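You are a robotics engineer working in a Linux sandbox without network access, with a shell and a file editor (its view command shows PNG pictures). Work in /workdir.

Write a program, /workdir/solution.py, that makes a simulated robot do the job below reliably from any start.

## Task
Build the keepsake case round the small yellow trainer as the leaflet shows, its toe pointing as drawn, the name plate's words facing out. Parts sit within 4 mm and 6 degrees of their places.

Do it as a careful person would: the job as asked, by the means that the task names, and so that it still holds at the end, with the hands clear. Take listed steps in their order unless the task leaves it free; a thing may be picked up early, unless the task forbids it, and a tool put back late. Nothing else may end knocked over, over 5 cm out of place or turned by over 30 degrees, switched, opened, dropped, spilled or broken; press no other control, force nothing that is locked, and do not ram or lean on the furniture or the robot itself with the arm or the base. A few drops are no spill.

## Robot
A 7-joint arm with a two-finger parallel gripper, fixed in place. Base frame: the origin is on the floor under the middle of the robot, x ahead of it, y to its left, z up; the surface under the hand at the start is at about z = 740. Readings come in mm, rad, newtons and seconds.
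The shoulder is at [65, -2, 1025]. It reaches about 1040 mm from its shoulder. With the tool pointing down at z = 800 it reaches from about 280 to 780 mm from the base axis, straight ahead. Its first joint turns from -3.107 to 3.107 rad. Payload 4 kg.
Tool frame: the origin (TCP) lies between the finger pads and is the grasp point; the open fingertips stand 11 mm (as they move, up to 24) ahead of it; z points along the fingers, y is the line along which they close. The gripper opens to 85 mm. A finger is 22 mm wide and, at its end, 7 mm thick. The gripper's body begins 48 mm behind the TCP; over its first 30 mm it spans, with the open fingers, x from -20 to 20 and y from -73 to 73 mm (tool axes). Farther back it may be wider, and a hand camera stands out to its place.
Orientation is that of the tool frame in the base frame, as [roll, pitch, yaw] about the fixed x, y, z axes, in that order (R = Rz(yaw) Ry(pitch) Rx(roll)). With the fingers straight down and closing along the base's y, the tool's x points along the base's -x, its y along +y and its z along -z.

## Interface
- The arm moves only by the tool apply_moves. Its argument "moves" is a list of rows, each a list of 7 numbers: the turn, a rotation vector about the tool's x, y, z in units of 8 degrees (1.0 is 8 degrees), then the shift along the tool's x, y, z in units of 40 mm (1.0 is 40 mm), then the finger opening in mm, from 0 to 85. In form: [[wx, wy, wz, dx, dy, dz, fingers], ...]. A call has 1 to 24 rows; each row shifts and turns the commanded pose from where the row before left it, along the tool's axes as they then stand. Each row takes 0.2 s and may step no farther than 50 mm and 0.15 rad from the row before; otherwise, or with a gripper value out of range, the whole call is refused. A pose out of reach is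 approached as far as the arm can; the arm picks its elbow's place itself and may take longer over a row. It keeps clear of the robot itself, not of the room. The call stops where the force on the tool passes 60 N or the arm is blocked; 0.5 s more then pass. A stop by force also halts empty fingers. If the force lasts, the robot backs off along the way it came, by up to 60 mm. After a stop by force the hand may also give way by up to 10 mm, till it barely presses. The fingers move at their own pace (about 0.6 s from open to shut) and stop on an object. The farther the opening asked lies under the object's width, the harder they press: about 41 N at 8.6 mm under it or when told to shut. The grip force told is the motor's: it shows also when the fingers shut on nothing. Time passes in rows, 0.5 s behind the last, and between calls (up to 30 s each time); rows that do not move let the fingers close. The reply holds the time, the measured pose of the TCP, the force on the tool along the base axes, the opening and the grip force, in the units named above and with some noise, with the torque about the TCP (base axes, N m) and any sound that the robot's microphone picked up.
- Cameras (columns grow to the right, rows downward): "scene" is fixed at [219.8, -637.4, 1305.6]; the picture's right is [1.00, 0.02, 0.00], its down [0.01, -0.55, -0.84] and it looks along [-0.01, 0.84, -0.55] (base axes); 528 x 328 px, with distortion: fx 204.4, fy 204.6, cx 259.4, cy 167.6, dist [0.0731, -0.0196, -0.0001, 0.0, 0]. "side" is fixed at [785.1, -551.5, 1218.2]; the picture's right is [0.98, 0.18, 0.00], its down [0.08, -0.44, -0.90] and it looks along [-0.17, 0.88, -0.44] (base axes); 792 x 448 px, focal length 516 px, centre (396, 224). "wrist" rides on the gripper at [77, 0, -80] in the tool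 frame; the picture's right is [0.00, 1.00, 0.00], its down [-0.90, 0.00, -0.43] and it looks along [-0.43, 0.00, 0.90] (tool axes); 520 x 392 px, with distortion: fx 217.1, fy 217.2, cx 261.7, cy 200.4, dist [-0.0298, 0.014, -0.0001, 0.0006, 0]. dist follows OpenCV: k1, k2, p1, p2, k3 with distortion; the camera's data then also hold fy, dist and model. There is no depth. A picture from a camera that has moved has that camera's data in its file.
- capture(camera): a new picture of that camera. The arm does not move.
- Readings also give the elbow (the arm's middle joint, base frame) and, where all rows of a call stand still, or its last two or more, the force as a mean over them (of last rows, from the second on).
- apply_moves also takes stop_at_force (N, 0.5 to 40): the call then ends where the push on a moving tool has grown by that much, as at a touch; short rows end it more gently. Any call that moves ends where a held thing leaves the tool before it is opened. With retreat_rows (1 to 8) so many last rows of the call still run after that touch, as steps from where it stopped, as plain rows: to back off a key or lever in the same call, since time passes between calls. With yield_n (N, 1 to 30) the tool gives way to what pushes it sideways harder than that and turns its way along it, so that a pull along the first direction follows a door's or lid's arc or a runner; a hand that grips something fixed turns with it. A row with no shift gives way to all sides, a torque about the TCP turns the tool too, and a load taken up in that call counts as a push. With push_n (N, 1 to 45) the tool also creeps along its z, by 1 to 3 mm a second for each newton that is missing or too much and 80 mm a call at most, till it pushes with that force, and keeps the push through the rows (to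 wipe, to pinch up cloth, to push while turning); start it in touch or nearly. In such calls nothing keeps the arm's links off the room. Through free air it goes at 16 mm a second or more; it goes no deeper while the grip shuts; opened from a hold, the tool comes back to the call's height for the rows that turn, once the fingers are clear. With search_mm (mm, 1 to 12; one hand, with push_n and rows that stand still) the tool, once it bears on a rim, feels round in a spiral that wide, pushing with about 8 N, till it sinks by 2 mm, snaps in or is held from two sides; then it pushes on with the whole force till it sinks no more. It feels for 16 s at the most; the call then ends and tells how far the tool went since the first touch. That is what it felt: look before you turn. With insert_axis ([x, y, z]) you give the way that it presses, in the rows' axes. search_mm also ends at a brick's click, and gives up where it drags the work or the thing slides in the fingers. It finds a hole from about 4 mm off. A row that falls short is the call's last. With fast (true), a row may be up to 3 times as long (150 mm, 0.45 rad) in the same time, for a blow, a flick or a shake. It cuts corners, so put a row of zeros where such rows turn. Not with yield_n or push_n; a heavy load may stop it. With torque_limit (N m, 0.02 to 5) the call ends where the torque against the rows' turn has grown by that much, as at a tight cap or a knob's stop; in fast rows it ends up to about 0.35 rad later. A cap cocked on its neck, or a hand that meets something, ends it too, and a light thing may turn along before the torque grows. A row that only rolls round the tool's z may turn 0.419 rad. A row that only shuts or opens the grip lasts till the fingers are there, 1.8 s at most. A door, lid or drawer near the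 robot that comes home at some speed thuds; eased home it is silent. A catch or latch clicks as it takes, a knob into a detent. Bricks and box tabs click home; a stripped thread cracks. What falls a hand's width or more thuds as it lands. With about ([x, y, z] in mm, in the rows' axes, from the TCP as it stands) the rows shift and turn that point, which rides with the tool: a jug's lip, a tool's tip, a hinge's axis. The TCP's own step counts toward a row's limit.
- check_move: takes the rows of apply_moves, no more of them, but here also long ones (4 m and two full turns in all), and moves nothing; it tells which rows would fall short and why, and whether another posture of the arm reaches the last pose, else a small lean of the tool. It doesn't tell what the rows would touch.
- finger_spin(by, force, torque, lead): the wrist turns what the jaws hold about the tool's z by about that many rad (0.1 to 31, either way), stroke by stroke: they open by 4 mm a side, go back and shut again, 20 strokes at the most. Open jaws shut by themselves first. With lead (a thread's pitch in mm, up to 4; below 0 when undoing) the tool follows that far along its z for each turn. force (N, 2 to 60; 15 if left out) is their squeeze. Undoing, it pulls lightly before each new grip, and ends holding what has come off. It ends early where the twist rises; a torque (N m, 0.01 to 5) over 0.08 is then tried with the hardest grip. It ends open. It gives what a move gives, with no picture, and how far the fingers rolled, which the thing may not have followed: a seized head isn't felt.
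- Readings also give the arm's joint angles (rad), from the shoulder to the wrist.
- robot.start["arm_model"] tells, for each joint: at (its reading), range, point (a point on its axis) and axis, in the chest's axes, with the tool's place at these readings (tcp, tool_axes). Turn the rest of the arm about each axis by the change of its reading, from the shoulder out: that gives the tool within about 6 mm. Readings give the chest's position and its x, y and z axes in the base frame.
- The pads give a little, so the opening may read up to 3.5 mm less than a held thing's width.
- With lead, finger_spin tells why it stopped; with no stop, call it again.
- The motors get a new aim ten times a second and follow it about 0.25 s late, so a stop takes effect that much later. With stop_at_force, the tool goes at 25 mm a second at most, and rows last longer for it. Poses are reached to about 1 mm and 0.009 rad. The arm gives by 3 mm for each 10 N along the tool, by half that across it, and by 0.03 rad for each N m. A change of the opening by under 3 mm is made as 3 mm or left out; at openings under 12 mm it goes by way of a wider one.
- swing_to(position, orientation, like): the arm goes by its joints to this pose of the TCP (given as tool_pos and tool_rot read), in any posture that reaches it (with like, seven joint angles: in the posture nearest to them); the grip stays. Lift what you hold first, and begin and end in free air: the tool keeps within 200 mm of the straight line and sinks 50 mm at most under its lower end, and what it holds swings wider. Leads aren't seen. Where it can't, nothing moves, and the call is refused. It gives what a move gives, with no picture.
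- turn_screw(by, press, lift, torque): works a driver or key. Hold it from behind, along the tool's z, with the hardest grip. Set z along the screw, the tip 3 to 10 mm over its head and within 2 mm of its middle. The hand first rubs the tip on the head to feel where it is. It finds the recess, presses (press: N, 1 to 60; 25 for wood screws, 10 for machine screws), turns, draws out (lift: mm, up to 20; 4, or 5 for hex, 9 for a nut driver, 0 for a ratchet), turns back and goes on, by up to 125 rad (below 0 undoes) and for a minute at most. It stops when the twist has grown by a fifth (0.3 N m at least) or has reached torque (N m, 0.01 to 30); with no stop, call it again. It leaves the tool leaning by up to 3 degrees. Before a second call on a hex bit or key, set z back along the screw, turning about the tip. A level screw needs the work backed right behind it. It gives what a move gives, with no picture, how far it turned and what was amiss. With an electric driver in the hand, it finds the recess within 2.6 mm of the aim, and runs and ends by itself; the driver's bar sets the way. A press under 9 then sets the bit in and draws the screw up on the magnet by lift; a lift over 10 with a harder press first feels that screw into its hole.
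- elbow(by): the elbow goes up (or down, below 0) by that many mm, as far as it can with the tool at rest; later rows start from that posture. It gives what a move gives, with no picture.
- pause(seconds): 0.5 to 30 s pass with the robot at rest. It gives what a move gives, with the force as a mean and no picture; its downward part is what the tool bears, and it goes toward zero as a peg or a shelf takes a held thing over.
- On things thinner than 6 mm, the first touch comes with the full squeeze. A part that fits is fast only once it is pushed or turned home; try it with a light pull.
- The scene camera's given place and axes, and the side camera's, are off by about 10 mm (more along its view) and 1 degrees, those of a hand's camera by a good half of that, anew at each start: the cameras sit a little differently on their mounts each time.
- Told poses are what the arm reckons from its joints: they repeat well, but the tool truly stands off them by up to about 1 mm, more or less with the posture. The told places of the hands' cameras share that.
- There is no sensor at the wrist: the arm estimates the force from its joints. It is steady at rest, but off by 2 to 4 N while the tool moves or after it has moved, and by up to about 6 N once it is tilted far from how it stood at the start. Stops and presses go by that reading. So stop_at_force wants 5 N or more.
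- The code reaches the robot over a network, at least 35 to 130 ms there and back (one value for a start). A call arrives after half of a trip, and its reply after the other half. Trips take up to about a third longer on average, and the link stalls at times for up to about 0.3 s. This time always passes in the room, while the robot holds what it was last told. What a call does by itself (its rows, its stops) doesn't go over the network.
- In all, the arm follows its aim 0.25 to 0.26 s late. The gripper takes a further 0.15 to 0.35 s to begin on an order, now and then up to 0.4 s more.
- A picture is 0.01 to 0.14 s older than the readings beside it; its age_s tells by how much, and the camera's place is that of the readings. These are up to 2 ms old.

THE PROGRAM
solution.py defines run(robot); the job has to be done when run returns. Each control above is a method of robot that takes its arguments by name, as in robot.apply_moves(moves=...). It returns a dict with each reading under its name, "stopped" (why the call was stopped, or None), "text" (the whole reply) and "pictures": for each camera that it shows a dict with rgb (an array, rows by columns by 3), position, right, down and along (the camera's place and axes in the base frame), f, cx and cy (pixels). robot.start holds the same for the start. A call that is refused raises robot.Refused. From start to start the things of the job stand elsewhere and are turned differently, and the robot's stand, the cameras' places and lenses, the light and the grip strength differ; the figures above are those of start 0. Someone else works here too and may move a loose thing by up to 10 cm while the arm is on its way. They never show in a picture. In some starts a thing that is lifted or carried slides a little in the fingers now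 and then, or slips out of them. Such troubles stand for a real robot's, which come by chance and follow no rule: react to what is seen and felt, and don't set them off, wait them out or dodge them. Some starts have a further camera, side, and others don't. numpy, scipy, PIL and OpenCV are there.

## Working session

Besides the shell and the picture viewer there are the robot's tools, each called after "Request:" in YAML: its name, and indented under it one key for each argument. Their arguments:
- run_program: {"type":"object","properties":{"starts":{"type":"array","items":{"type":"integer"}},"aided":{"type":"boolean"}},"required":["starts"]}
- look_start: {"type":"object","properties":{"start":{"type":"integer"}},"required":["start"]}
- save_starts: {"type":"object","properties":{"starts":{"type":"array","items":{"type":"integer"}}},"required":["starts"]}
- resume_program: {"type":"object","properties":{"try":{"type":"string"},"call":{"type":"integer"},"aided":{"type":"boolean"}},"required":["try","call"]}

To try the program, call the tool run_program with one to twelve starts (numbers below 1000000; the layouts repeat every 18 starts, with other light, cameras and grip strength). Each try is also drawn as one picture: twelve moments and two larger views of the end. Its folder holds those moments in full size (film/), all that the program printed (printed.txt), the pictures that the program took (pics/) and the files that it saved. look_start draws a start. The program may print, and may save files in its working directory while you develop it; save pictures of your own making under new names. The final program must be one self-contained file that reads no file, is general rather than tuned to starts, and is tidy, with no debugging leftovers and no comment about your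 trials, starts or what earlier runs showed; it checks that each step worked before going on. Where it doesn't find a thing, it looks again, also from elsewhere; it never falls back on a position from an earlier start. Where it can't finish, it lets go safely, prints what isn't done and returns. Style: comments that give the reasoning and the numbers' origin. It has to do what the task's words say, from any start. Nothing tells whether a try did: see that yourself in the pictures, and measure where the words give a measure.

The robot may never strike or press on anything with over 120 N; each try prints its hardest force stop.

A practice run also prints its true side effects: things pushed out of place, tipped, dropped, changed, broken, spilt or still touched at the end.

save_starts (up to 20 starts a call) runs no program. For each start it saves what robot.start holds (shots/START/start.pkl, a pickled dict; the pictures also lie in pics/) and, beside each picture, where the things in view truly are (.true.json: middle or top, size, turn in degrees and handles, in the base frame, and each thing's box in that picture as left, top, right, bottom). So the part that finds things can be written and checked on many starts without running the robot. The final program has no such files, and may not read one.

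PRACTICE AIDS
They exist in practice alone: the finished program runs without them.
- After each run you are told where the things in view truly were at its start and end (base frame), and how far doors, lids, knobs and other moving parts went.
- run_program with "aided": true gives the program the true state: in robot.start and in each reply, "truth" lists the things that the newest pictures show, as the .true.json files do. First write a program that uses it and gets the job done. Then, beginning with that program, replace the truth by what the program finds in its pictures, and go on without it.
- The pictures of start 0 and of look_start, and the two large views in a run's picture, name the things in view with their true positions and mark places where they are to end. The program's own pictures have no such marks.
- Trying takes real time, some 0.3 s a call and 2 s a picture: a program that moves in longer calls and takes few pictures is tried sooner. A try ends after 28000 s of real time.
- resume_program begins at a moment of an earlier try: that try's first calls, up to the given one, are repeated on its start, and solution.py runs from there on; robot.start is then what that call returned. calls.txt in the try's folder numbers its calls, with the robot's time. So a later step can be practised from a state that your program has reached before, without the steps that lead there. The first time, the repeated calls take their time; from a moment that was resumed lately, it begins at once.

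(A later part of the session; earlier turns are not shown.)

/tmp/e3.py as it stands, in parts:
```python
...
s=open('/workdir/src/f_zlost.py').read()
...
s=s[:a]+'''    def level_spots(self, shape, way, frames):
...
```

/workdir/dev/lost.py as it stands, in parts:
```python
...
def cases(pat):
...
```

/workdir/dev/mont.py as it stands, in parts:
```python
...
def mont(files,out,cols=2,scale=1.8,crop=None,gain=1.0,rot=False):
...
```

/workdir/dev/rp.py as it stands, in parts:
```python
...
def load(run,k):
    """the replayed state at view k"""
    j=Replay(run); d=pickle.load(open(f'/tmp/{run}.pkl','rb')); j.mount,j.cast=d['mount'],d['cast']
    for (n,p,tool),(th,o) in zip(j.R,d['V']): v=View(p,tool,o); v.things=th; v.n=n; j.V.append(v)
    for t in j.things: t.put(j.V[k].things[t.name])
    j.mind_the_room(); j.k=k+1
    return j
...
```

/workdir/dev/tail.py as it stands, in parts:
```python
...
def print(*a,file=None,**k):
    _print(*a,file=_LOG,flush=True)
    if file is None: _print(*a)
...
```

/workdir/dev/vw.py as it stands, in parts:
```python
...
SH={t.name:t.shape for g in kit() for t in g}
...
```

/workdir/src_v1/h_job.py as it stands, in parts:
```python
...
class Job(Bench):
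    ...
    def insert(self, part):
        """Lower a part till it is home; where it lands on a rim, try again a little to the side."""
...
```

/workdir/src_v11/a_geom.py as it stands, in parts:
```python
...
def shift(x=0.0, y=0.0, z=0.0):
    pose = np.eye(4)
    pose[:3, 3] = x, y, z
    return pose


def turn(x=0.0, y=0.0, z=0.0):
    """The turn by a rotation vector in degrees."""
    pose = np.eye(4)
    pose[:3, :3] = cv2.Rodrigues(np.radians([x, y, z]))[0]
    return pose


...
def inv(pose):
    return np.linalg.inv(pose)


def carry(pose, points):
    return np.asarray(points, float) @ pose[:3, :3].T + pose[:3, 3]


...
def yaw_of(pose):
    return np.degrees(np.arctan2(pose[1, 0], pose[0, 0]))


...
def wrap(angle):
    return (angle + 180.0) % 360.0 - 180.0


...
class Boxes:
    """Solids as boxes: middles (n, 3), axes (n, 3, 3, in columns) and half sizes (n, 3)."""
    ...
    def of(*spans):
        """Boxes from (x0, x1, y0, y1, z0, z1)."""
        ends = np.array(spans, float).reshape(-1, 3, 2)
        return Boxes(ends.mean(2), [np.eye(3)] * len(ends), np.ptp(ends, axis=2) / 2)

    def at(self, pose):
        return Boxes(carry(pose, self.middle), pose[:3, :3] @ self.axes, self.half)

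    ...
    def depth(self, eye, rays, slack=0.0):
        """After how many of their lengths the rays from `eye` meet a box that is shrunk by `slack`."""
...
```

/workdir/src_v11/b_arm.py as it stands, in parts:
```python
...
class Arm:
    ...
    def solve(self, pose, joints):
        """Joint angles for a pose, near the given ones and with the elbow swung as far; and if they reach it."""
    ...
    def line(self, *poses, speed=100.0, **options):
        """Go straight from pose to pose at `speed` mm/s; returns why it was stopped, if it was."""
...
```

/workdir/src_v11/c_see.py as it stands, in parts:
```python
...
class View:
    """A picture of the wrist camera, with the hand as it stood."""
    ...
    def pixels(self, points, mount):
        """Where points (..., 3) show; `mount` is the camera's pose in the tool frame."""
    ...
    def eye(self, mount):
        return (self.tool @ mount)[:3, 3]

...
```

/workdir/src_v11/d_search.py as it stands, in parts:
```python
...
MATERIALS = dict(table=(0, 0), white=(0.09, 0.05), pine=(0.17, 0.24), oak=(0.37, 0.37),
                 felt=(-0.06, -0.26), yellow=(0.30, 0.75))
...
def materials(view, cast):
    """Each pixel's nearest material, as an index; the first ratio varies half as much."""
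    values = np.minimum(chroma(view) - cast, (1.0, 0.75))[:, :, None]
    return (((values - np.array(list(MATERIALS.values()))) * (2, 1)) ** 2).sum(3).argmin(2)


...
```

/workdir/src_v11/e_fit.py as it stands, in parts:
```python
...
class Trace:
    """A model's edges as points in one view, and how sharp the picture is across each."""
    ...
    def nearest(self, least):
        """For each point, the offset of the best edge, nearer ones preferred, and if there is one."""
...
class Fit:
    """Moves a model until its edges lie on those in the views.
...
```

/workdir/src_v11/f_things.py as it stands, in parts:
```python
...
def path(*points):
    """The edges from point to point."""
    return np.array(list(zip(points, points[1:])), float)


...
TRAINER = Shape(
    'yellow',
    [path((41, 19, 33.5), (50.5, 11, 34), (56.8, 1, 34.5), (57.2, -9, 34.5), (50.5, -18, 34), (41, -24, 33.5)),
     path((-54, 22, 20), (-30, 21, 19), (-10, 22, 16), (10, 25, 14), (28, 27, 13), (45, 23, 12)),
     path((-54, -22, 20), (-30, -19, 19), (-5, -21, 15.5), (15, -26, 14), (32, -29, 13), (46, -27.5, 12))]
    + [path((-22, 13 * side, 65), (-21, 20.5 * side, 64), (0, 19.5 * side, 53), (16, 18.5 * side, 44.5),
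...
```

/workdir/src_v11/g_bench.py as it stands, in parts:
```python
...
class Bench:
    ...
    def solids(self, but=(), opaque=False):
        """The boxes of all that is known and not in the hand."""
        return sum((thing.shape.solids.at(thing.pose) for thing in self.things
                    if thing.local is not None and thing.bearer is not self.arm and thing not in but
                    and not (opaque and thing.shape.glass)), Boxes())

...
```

```bash
cd /workdir && cat /tmp/t5.py; cat dev/lost.py | head -70; cat > /tmp/a2.py <<'E'
exec(open('/workdir/dev/vw.py').read())
S=pickle.load(open('/tmp/shoe.pkl','rb')); print(len(S)); print({k:(type(v),getattr(v,'shape',None)) for k,v in S[0].items()}); print(S[0]['truth'], S[0]['dist'])
import collections; print(collections.Counter(s['run'] for s in S))
print(np.histogram([s['dist'] for s in S],10))
E
python3 /tmp/a2.py
```

```text
exec(open('/workdir/dev/vw.py').read())
S=[]
for r in sorted(glob.glob('/workdir/runs/0[123]*/views.pkl')):
    run=r.split('/')[-2]
    if int(run[:3])<15: continue
    V=views(run)
    if len(V)<9: continue
    cast=table_chroma(V[:4]) if int(run[:3]) not in(36,37,29,30,33) else None
    if cast is None: continue
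    for k,v in enumerate(V):
        d=v.d
        if k<8 or d['held'] or 'trainer' not in d['things']: continue
        T=[t for t in d['truth'] or [] if t['name']=='small yellow trainer']
        if not T: continue
        t=T[0]; p=d['things']['trainer']; c=np.array(t['centre'])
        dist=np.linalg.norm(v.eye(d['mount'])-c)
        if dist<330 and v.shows(c[None],d['mount'])[0]:
            S.append(dict(run=run,k=k,pic=d['pic']['wrist'],tool=d['tool'],gap=d['gap'],mount=d['mount'],things=d['things'],truth=t,cast=cast,dist=dist))
print(len(S),sum(s['truth']['tilt']>5 for s in S)); pickle.dump(S,open('/tmp/shoe.pkl','wb'))
for s in S:
    if s['truth']['tilt']>5: print(s['run'],s['k'],s['truth'])
exec(open('/workdir/dev/vw.py').read())
import ast
def known_of(T):
    K=[(Bench.TOP,'table'),(Boxes.of((*FELT,0,1.3)).at(T['base']),'felt')]
    return K+[(SH[n].solids.at(p),'mixed' if n in('trainer','leaflet') else SH[n].colours) for n,p in T.items()]
def cases(pat):
    for r in sorted(glob.glob('/workdir/runs/'+pat)):
        r=os.path.basename(r); V=views(r); L=lines(r); out=[]
        for i,(k,t,x) in enumerate(L):
            if t=='far':
                name=x.split(' [')[0]; drop=np.array(x.split('[')[1].split(']')[0].split(),float)
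                tr=ast.literal_eval(x[x.index('(['):]) if '([' in x else None
                nk=[kk for kk,tt,xx in L[i:] if tt=='near' and xx==name]
                out.append(dict(run=r,name=name,drop=drop,truth=tr,far=V[k-3:k+1],near=V[nk[0]-3:nk[0]+1] if nk else None,cast=table_chroma(V[:4])))
        yield r,out
def report(c,pose):
    t=c['truth']; e=np.array(t[0])-carry(pose,_CENTRE[c['name']]); tilt=np.degrees(np.arccos(pose[2,2]))
    return 'e %s tilt %.0f/%d yaw %.0f/%d'%(np.round(e,1),tilt,t[2],yaw_of(pose),t[1])
def overlay(v,m,name,pose,half=110):
    im=v.rgb.copy(); c=v.pixels(carry(pose,SH[name].solids.middle[0]),m).astype(int); im=cv2.resize(im,None,fx=2,fy=2,interpolation=cv2.INTER_CUBIC)
    for a,b in carry(pose,SH[name].edges):
        P=(v.pixels(np.linspace(a,b,12),m)*2+.5).round().astype(int)
        for p in P: cv2.circle(im,tuple(int(x) for x in p),0,(0,255,0),-1)
    im=cv2.copyMakeBorder(im,600,600,600,600,0); x,y=np.clip(c*2+600,2*half,1500); return cv2.resize(im[y-2*half:y+2*half,x-2*half:x+2*half],(320,320),interpolation=cv2.INTER_AREA)
def oddsim(cl,k=None):
    o=cl.odds.max(0) if k is None else cl.odds[k]
    im=cl.view.rgb.astype(float)*.6; im[...,0]+=np.clip(o,0,2)*90; im[...,2]+=np.clip(-o,0,1.5)*25
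    return np.clip(im,0,255).astype(np.uint8)
def note(*a): global LAST; LAST=a
def cached(c,key,T):
    f='/tmp/cl/%s_%s_%s.pkl'%(c['run'],c['name'].replace(' ','_'),key); os.makedirs('/tmp/cl',exist_ok=True)
    if os.path.exists(f):
        out=[]
        for v,(o,d) in zip(c[key],pickle.load(open(f,'rb'))):
            k=Clues.__new__(Clues); k.view,k.mount,k.odds,k.depth=v,v.d['mount'],o.astype(np.float32),d.astype(np.float32); k.eye=v.eye(k.mount); out.append(k)
        return out
    cl=[Clues(v,v.d['mount'],c['cast'],known_of(T),SH[c['name']].colours.split()) for v in c[key]]
    pickle.dump([(k.odds.astype(np.float16),np.minimum(k.depth,6e4).astype(np.float16)) for k in cl],open(f,'wb')); return cl
1066
{'run': (<class 'str'>, None), 'k': (<class 'int'>, None), 'pic': (<class 'dict'>, None), 'tool': (<class 'numpy.ndarray'>, (4, 4)), 'gap': (<class 'float'>, None), 'mount': (<class 'numpy.ndarray'>, (4, 4)), 'things': (<class 'dict'>, None), 'truth': (<class 'dict'>, None), 'cast': (<class 'numpy.ndarray'>, (2,)), 'dist': (<class 'numpy.float64'>, ())}
{'name': 'small yellow trainer', 'centre': [784.0, 189.0, 785.0], 'size': [168.0, 63.0, 73.0], 'yaw': 44.0, 'tilt': 0, 'foot_top_z': [749.0, 822.0]} 245.66926752646984
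Counter({'025_start9': 58, '022_start55': 29, '025_start5': 28, '025_start12': 25, '025_start10': 24, '017_start1': 23, '025_start20': 23, '017_start12': 22, '025_start25': 22, '025_start13': 21, '017_start9': 20, '022_start56': 20, '023_start63': 20, '034_start105': 20, '034_start110': 19, '023_start55': 18, '023_start64': 18, '017_start22': 17, '023_start54': 17, '015_start31': 16, '022_start49': 16, '034_start100': 16, '034_start102': 16, '035_start111': 16, '022_start54': 15, '022_start58': 15, '023_start65': 15, '023_start67': 15, '034_start103': 15, '015_start20': 14, '023_start61': 14, '031_start91': 14, '034_start101': 14, '015_start21': 13, '015_start22': 13, '015_start25': 13, '017_start5': 13, '018_start5': 13, '022_start53': 13, '022_start57': 13, '034_start106': 13, '034_start107': 13, '034_start109': 13, '015_start26': 12, '015_start28': 12, '015_start32': 12, '015_start33': 12, '015_start34': 12, '022_start51': 12, '022_start52': 12, '022_start59': 12, '023_start50': 12, '023_start66': 12, '034_start104': 12, '034_start108': 12, '035_start105': 12, '015_start35': 11, '017_start18': 11, '027_start9': 11, '018_start1': 10, '018_start6': 10, '023_start60': 10, '025_start1': 9, '027_start3': 9, '027_start26': 7, '018_start10': 6, '018_start11': 6, '018_start20': 6, '018_start22': 6, '019_start11': 6, '018_start13': 4, '034_start111': 2, '027_start13': 1})
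(array([ 48,  82, 295, 201,  84,  80,  50,  57,  79,  90]), array([171.18, 187.06, 202.94, 218.81, 234.69, 250.56, 266.44, 282.31, 298.19, 314.06, 329.94]))
```

```bash
cd /workdir && cat > /tmp/a3.py <<'E'
exec(open('/workdir/dev/vw.py').read())
def note(*a): pass
S=pickle.load(open('/tmp/shoe.pkl','rb'))
out=[]
for s in S:
    if s['truth']['tilt']>2: continue
    v=View(s['pic'],s['tool'],s['gap']); t=s['truth']; b=s['things']['trainer']
    yaw=t['yaw']+(180 if abs(wrap(t['yaw']-yaw_of(b)))>90 else 0)
    if abs(wrap(yaw-yaw_of(b)))>8: continue
    p=shift(*t['centre'][:2],t['foot_top_z'][0])@turn(z=yaw)@shift(.75,.85)
    if np.linalg.norm((p-b)[:3,3])>5: continue
    oth=sum((SH[n].solids.at(q) for n,q in s['things'].items() if n!='trainer' and not SH[n].glass),Boxes())
    s['pose']=p; s['oth']=(oth.middle,oth.axes,oth.half); out.append(s)
print(len(out)); pickle.dump(out,open('/tmp/shoe2.pkl','wb'))
rng=np.random.default_rng(1); ims=[]
near=[s for s in out if s['dist']<215]
for i in rng.choice(len(near),12,replace=False):
    s=near[i]; v=View(s['pic'],s['tool'],s['gap']); m=s['mount']; p=s['pose']
    z=4; c=v.pixels(carry(p,(0,0,36)),m); im=cv2.resize(v.rgb[...,::-1],None,fx=z,fy=z,interpolation=cv2.INTER_CUBIC)
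    for a,b in carry(p,TRAINER.edges):
        for q in (v.pixels(np.linspace(a,b,max(3,int(np.linalg.norm(a-b)/3))),m)*z+z/2-.5).round().astype(int): cv2.circle(im,tuple(int(x) for x in q),2,(0,255,0),-1)
    im=cv2.copyMakeBorder(im,1500,1500,1500,1500,0); x,y=(c*z+1500).astype(int); h=420; ims.append(cv2.resize(im[y-h:y+h,x-h:x+h],(480,480),interpolation=cv2.INTER_AREA))
mont(ims,'/tmp/m.png',cols=4,scale=1)
E
python3 /tmp/a3.py
```

```text
991
```

View /tmp/m.png

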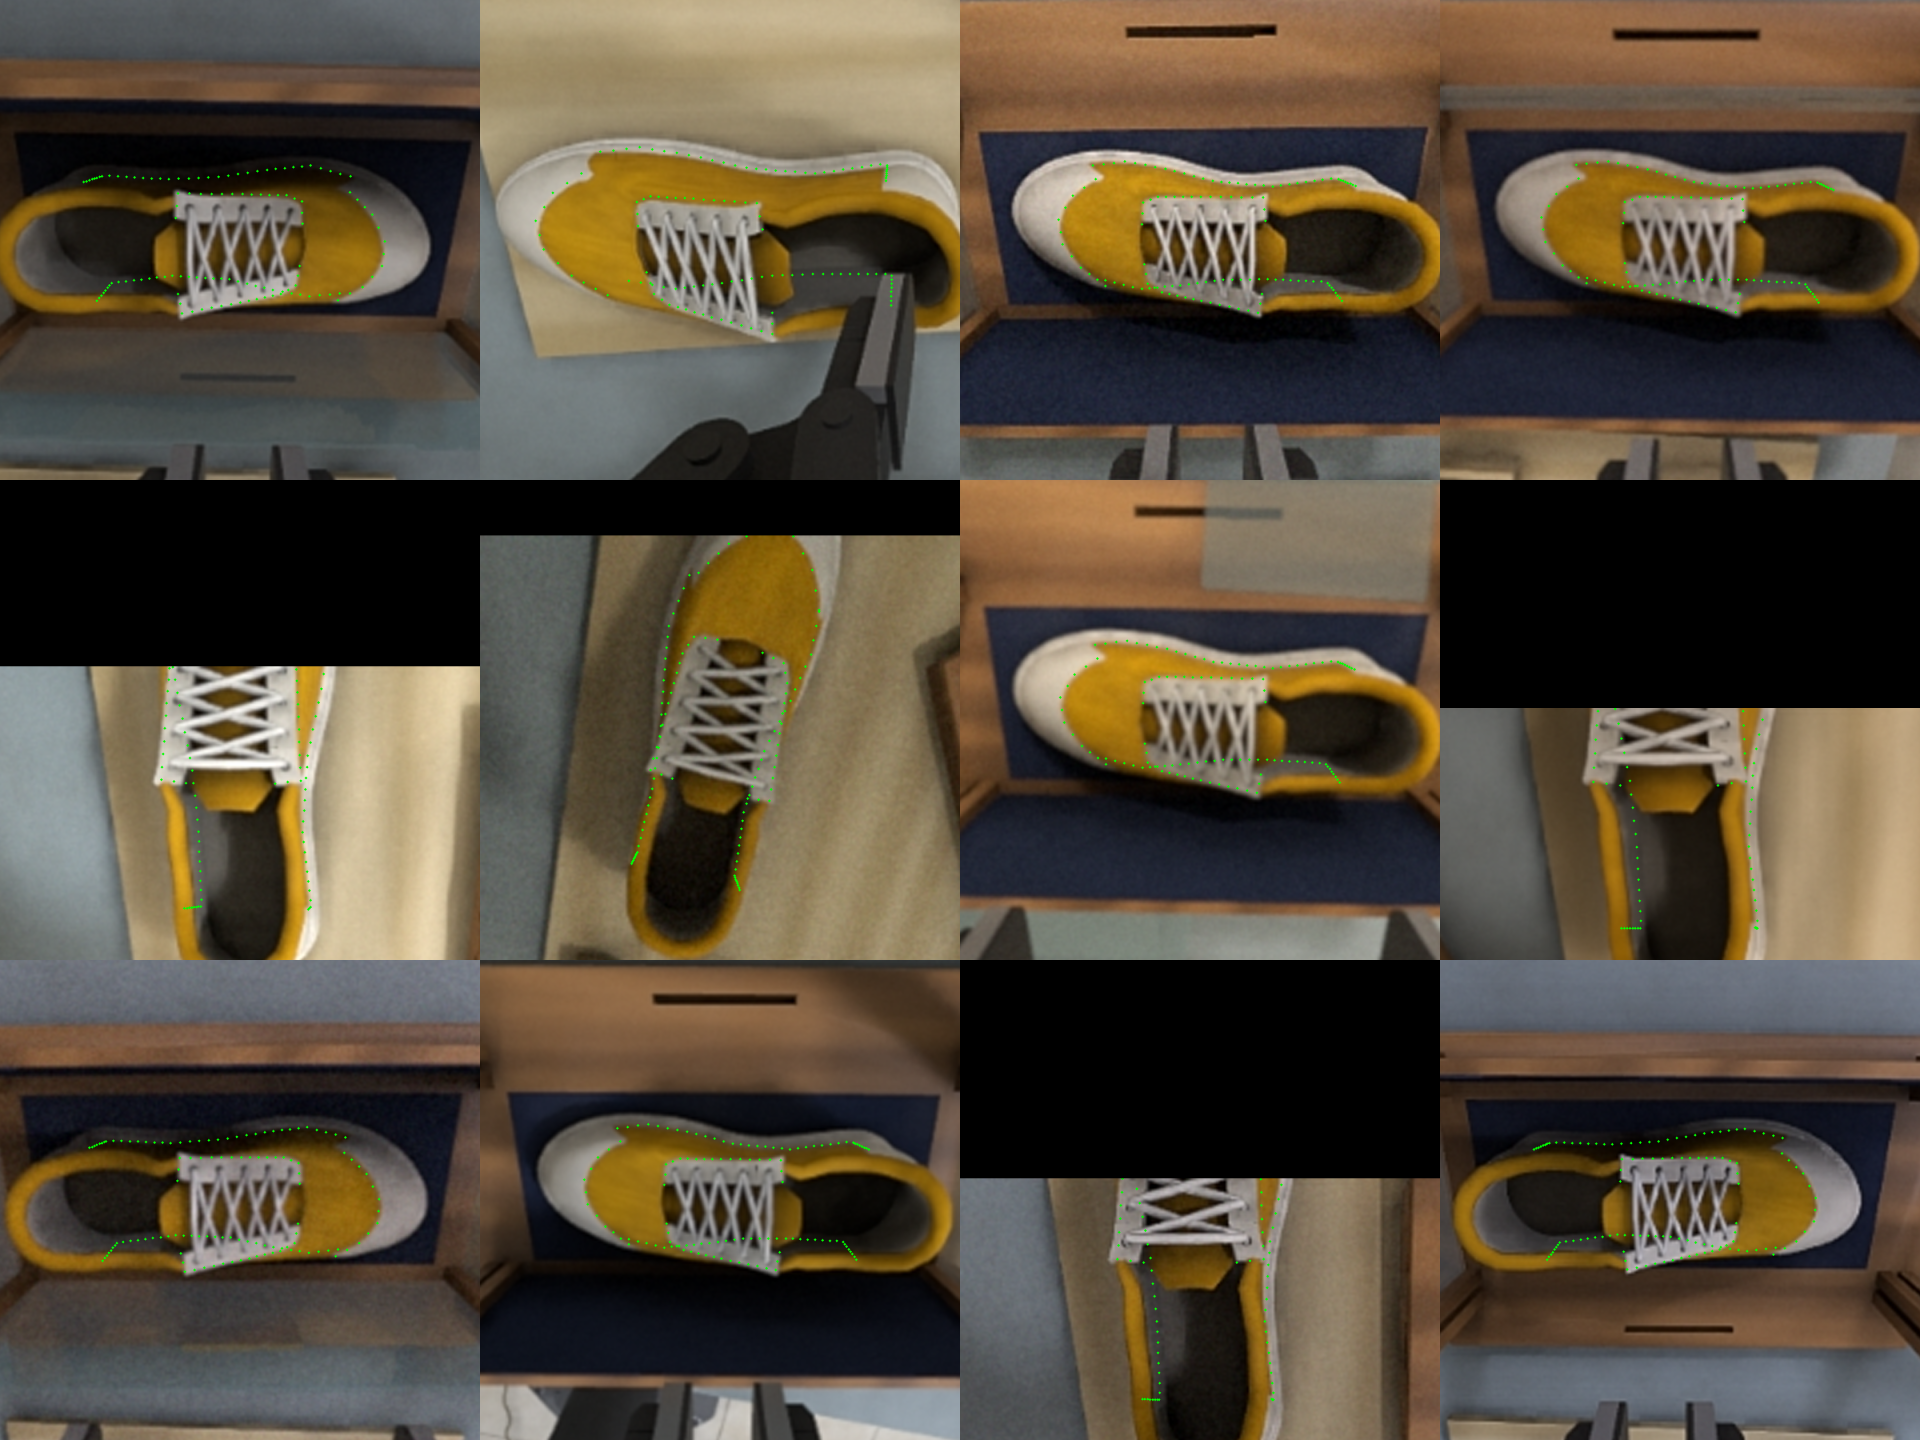

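```bash
cd /workdir && cat > /tmp/a4.py <<'E'
exec(open('/workdir/dev/vw.py').read())
def note(*a): pass
S=pickle.load(open('/tmp/shoe2.pkl','rb'))
xs,ys,zs=np.arange(-92,93,1.5),np.arange(-39,40,1.5),np.arange(0,82,1.5)
G=np.stack(np.meshgrid(xs,ys,zs,indexing='ij'),-1).reshape(-1,3)
names=list(MATERIALS); C=np.zeros((len(names)+2,len(G)),np.float32); t0=time.time(); n=0
# weight views so that directions are spread
dirs=np.array([carry(inv(s['pose']),(s['tool']@s['mount'])[:3,3])-(0,0,36) for s in S]); dirs/=np.linalg.norm(dirs,axis=1)[:,None]
w=1/((dirs@dirs.T>np.cos(np.radians(10))).sum(1))
rng=np.random.default_rng(0); pick=rng.choice(len(S),260,replace=False,p=w/w.sum()); keep=[]
for i in pick:
    s=S[i]; v=View(s['pic'],s['tool'],s['gap']); m=s['mount']; oth=Boxes(*s['oth'])
    f=Fit(TRAINER.edges,TRAINER.solids,s['pose'],oth,[v],m,s['pose'],(.5,.5,.1,0,0,.3))
    if f.support<.6: continue
    s['fit']=f.pose; keep.append(s)
    P=carry(f.pose,G); px=np.round(v.pixels(P,m)).astype(int); ok=(px>2).all(1)&(px<(517,389)).all(1)
    rays=v.rays(m)[::2,::2]; dep=(oth+v.in_front).depth(v.eye(m),rays.reshape(-1,3),slack=-2).reshape(rays.shape[:2])
    c,r=px[ok].T; vis=dep[r//2,c//2]>np.linalg.norm(P[ok]-v.eye(m),axis=1); idx=np.flatnonzero(ok)[vis]; c,r=c[vis],r[vis]
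    lab=materials(v,s['cast']); lab[v.image.mean(2)<25]=len(names)
    C[lab[r,c],idx]+=1; C[-1,idx]+=1; n+=1
print(n,time.time()-t0); pickle.dump((xs,ys,zs,C.reshape(-1,len(xs),len(ys),len(zs)),keep),open('/tmp/vox.pkl','wb'))
print(np.histogram(np.degrees(np.arccos(dirs[pick,2])),np.arange(0,91,10))[0])
E
python3 /tmp/a4.py; cat > /tmp/a5.py <<'E'
import pickle,numpy as np,cv2,sys
sys.path.insert(0,'/workdir/dev'); from mont import mont
xs,ys,zs,C,_=pickle.load(open('/tmp/vox.pkl','rb')); F=C/np.maximum(C[-1],1)
def im(a,t,h,v):
    o=cv2.resize((np.clip(a,0,1)*255).astype(np.uint8).transpose(1,0,2)[::-1],None,fx=5,fy=5,interpolation=cv2.INTER_NEAREST).copy(); cv2.putText(o,t,(3,14),0,.5,(255,255,255),1)
    for x in range(-80,81,20): X=int((x-h[0])/1.5*5+2); cv2.line(o,(X,o.shape[0]-6),(X,o.shape[0]),(255,255,255),1)
    return o
R=np.stack([F[1]**2,F[5]**3,F[5]**3*0+ (F[2]+F[3]+F[4])*1.0],-1)
ims=[im(R[:,:,np.abs(zs-z).argmin()],'z=%d'%z,xs,ys) for z in (3,12,21,30,39,48,54,57,60,63,66,69)]+[im(R[:,np.abs(ys-y).argmin()],'y=%d'%y,xs,zs) for y in (0,18,-18)]
mont(ims,'/tmp/m.png',cols=3,scale=1)
E
python3 /tmp/a5.py
```

```text
222 116.54207372665405
[ 9 44 29 56 74 46  2  0  0]
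```

View /tmp/m.png

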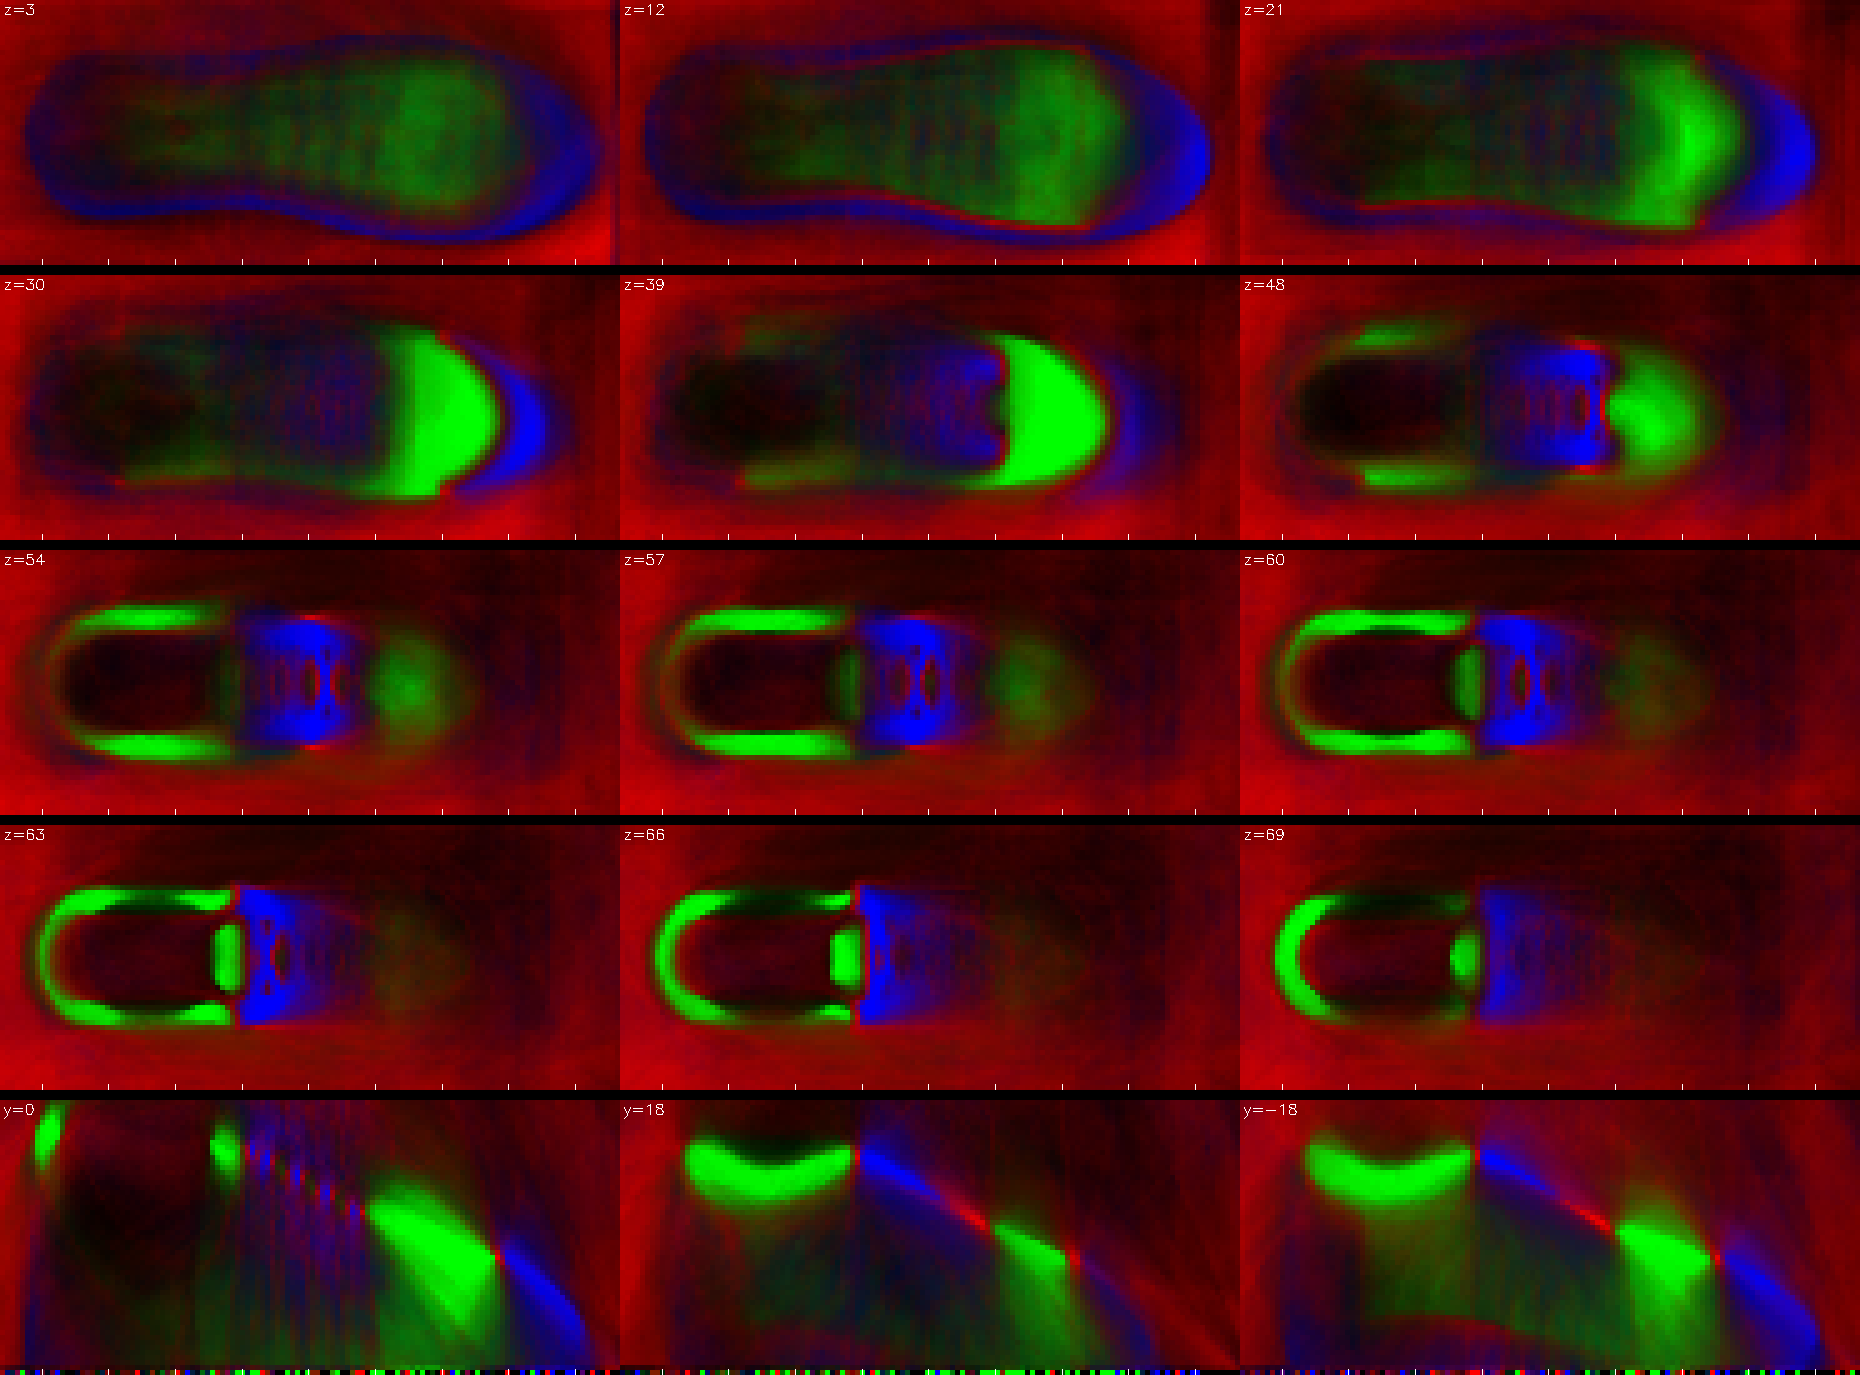

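```bash
cd /workdir && cat > /tmp/a6.py <<'E'
exec(open('/workdir/dev/vw.py').read())
def note(*a): pass
keep=pickle.load(open('/tmp/vox.pkl','rb'))[-1]
S=pickle.load(open('/tmp/shoe2.pkl','rb')); rng=np.random.default_rng(2)
near=[s for s in S if s['dist']<230]
for i in rng.choice(len(near),80,replace=False): near[i]['fit']=near[i]['pose']; keep.append(near[i])
VV=[(View(s['pic'],s['tool'],s['gap']),s['mount'],s['fit'],Boxes(*s['oth'])) for s in keep]
curves=dict(inner=[(-27,14.3,62.5),(-46,15.6,57),(-60,14.6,60),(-69,10.5,66),(-74,4,69.5)],
 outer=[(-25,20.7,63),(-46,22.3,57),(-61,21.3,60),(-73,16,66),(-80.5,6,70)])
def full(c): c=np.array(c); return np.r_[c,c[::-1]*(1,-1,1)]
sol=Boxes.of((-80,-22,-19,19,0,50),(-22,10,-18,18,0,44),(10,70,-20,15,0,30))
for name,c in curves.items():
    c=np.array(c,float)
    for it in range(4):
        F=full(c); E=path(*F); A=[];b=[]; hit=np.zeros((2,len(E)))
        for v,m,p,oth in VV:
            tr=Trace(v,m,carry(p,E),sol.at(p)+oth,2)
            if not len(tr.points): continue
            off,there=tr.nearest(9); loc=carry(inv(p),tr.points); sh=np.linalg.norm(loc-E[tr.which,0],axis=1)/np.linalg.norm(E[tr.which,1]-E[tr.which,0],axis=1)
            J=np.stack([((v.pixels(carry(p,loc+.01*u),m)-tr.pixels)*tr.across).sum(1)/.01 for u in np.eye(3)],1)
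            np.add.at(hit[0],tr.which,there&(abs(off)<.8)); np.add.at(hit[1],tr.which,1)
            for j,w,s_,o,t in zip(J,tr.which,sh,off,there):
                if not t: continue
                row=np.zeros((len(c),3))
                for k,g in((w,1-s_),(w+1,s_)):
                    if k<len(c): row[k]+=g*j
                    else: row[2*len(c)-1-k]+=g*j*(1,-1,1)
                A.append(row.ravel()); b.append(o)
        A=np.array(A);b=np.array(b); x=np.zeros(A.shape[1])
        for _ in range(5):
            w=1/(1+((b-A@x)/.5)**2); x=np.linalg.solve(A.T@(A*w[:,None])+60*np.eye(len(x)),A.T@(w*b))
        c+=x.reshape(-1,3); print(name,(hit[0]/hit[1]).round(2),'%.2f'%(hit[0].sum()/hit[1].sum()))
    print(c.round(1).tolist())
E
python3 /tmp/a6.py
```

```text
inner [0.72 0.56 0.39 0.39 0.4  0.42 0.41 0.65 0.68] 0.57
inner [0.76 0.77 0.5  0.43 0.39 0.41 0.52 0.8  0.71] 0.63
inner [0.76 0.8  0.59 0.44 0.4  0.43 0.6  0.79 0.72] 0.65
inner [0.78 0.8  0.68 0.47 0.41 0.41 0.66 0.79 0.73] 0.67
[[-27.4, 14.0, 63.7], [-46.0, 16.1, 56.8], [-60.1, 15.4, 60.2], [-69.3, 11.9, 66.5], [-74.3, 4.1, 70.2]]
outer [0.53 0.65 0.32 0.24 0.33 0.26 0.39 0.62 0.44] 0.44
outer [0.62 0.71 0.33 0.26 0.42 0.3  0.41 0.65 0.53] 0.50
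outer [0.64 0.72 0.35 0.31 0.55 0.35 0.45 0.66 0.57] 0.53
outer [0.65 0.74 0.38 0.4  0.62 0.42 0.51 0.66 0.6 ] 0.57
[[-25.3, 19.8, 63.7], [-46.3, 21.6, 57.1], [-61.3, 21.7, 60.4], [-73.7, 17.2, 66.2], [-81.6, 6.7, 70.9]]
```

```bash
cd /workdir && cat > /tmp/a6.py <<'E'
exec(open('/workdir/dev/vw.py').read())
def note(*a): pass
S=pickle.load(open('/tmp/shoe2.pkl','rb')); rng=np.random.default_rng(2)
dirs=np.array([carry(inv(s['pose']),(s['tool']@s['mount'])[:3,3])-(-50,0,60) for s in S]); dirs/=np.linalg.norm(dirs,axis=1)[:,None]
ok=dirs[:,2]>np.cos(np.radians(42)); w=ok/((dirs@dirs.T>np.cos(np.radians(8))).sum(1))
VV=[]
for i in rng.choice(len(S),200,replace=False,p=w/w.sum()):
    s=S[i]; v=View(s['pic'],s['tool'],s['gap']); m=s['mount']; oth=Boxes(*s['oth'])
    f=Fit(TRAINER.edges,TRAINER.solids,s['pose'],oth,[v],m,s['pose'],(.5,.5,.1,0,0,.3))
    if f.support>.6: VV.append((v,m,f.pose,oth))
curves=dict(inner=[(-27.4,14,63.7),(-46,16.1,56.8),(-60,15.4,60.2),(-68,13,66),(-73.5,7.5,69.5),(-75,0,70.5)],
 outer=[(-25.3,19.8,63.7),(-46.3,21.6,57.1),(-61.3,21.7,60.4),(-73,18,66),(-80,10,70),(-82.5,0,71)])
def full(c): c=np.array(c); return np.r_[c,c[-2::-1]*(1,-1,1)]
sol=Boxes.of((-80,-22,-19,19,0,50),(-22,10,-18,18,0,44),(10,70,-20,15,0,30))
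for name,c in curves.items():
    c=np.array(c,float)
    for it in range(7):
        F=full(c); E=path(*F); A=[];b=[]; hit=np.zeros((2,len(E)))
        for v,m,p,oth in VV:
            tr=Trace(v,m,carry(p,E),sol.at(p)+oth,2)
            if not len(tr.points): continue
            off,there=tr.nearest(9); loc=carry(inv(p),tr.points); sh=np.linalg.norm(loc-E[tr.which,0],axis=1)/np.linalg.norm(E[tr.which,1]-E[tr.which,0],axis=1)
            J=np.stack([((v.pixels(carry(p,loc+.01*u),m)-tr.pixels)*tr.across).sum(1)/.01 for u in np.eye(3)],1)
            np.add.at(hit[0],tr.which,there&(abs(off)<.8)); np.add.at(hit[1],tr.which,1)
            for j,w,s_,o,t in zip(J,tr.which,sh,off,there):
                if not t: continue
                row=np.zeros((len(c),3))
                for k,g in((w,1-s_),(w+1,s_)):
                    if k<len(c): row[k]+=g*j*(1,k<len(c)-1,1)
                    else: row[2*len(c)-2-k]+=g*j*(1,-1,1)
                A.append(row.ravel()); b.append(o)
        A=np.array(A);b=np.array(b); x=np.zeros(A.shape[1])
        for _ in range(5):
            w=1/(1+((b-A@x)/.6)**2); x=np.linalg.solve(A.T@(A*w[:,None])+15*np.eye(len(x)),A.T@(w*b))
        c+=x.reshape(-1,3)
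    print(name,(hit[0]/hit[1]).round(2),'%.2f'%(hit[0].sum()/hit[1].sum()))
    print(c.round(1).tolist())
E=TRAINER.edges; hit=np.zeros((2,len(E)))
for v,m,p,oth in VV:
    tr=Trace(v,m,carry(p,E),TRAINER.solids.at(p)+oth,1.5); off,there=tr.nearest(9) 
    np.add.at(hit[0],tr.which,there&(abs(off)<.8)); np.add.at(hit[1],tr.which,1)
print((hit[0]/hit[1]).round(2),hit[1])
E
python3 /tmp/a6.py
```

```text
inner [0.9  0.86 0.88 0.91 0.9  0.78 0.75 0.8  0.85 0.77] 0.84
[[-27.8, 14.1, 64.6], [-45.2, 16.0, 56.0], [-58.4, 15.5, 59.6], [-68.1, 13.1, 66.9], [-73.4, 7.4, 72.8], [-75.4, 0.0, 73.3]]
outer [0.83 0.71 0.74 0.79 0.8  0.77 0.77 0.72 0.7  0.63] 0.74
[[-26.1, 18.6, 65.6], [-45.9, 21.8, 56.5], [-61.7, 21.6, 60.6], [-71.5, 18.6, 68.3], [-79.3, 10.7, 72.3], [-82.0, 0.0, 72.5]]
[1.   1.   0.99 1.   0.97 0.78 0.63 0.43 0.66 0.55 0.95 0.87 0.83 0.8  0.64 0.85 0.76 0.95 0.91 0.89 0.73 0.67 0.9  0.94 0.93 0.75 0.8 ] [ 688.  496.  492.  505.  516.  696.  564.  628.  845.  835.  709.  766.  736.  737.  608.  376. 1334. 1112.  359.  358.  379. 1312. 1110.  368.  366.  708.  665.]
```

```bash
cd /workdir && cat > /tmp/a7.py <<'E'
exec(open('/workdir/dev/lost.py').read())
ims=[]
for r,cs in cases('018_*'):
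    for c in cs:
        if c['name']!='trainer': continue
        print(r,c['truth'],c['drop'],c['near'] is not None)
        for v in (c['near'] or c['far']):
            m=v.d['mount']; p=v.pixels(np.array(c['truth'][0],float),m); im=cv2.copyMakeBorder(v.rgb[...,::-1],200,200,200,200,0); x,y=(p+200).astype(int)
            ims.append(cv2.resize(im[y-90:y+90,x-90:x+90],(420,420),interpolation=cv2.INTER_CUBIC))
mont(ims,'/tmp/m.png',cols=4,scale=1)
E
python3 /tmp/a7.py
```

```text
018_start1 ([530.0, 104.0, 765.0], 28.0, 96) [452.6 168.3 973.7] True
018_start13 ([464.0, 346.0, 785.0], -29.0, 97) [449.8 449.2 966.6] True
018_start22 ([661.0, 319.0, 784.0], 46.0, 27) [565.5 319.9 972.5] True
```

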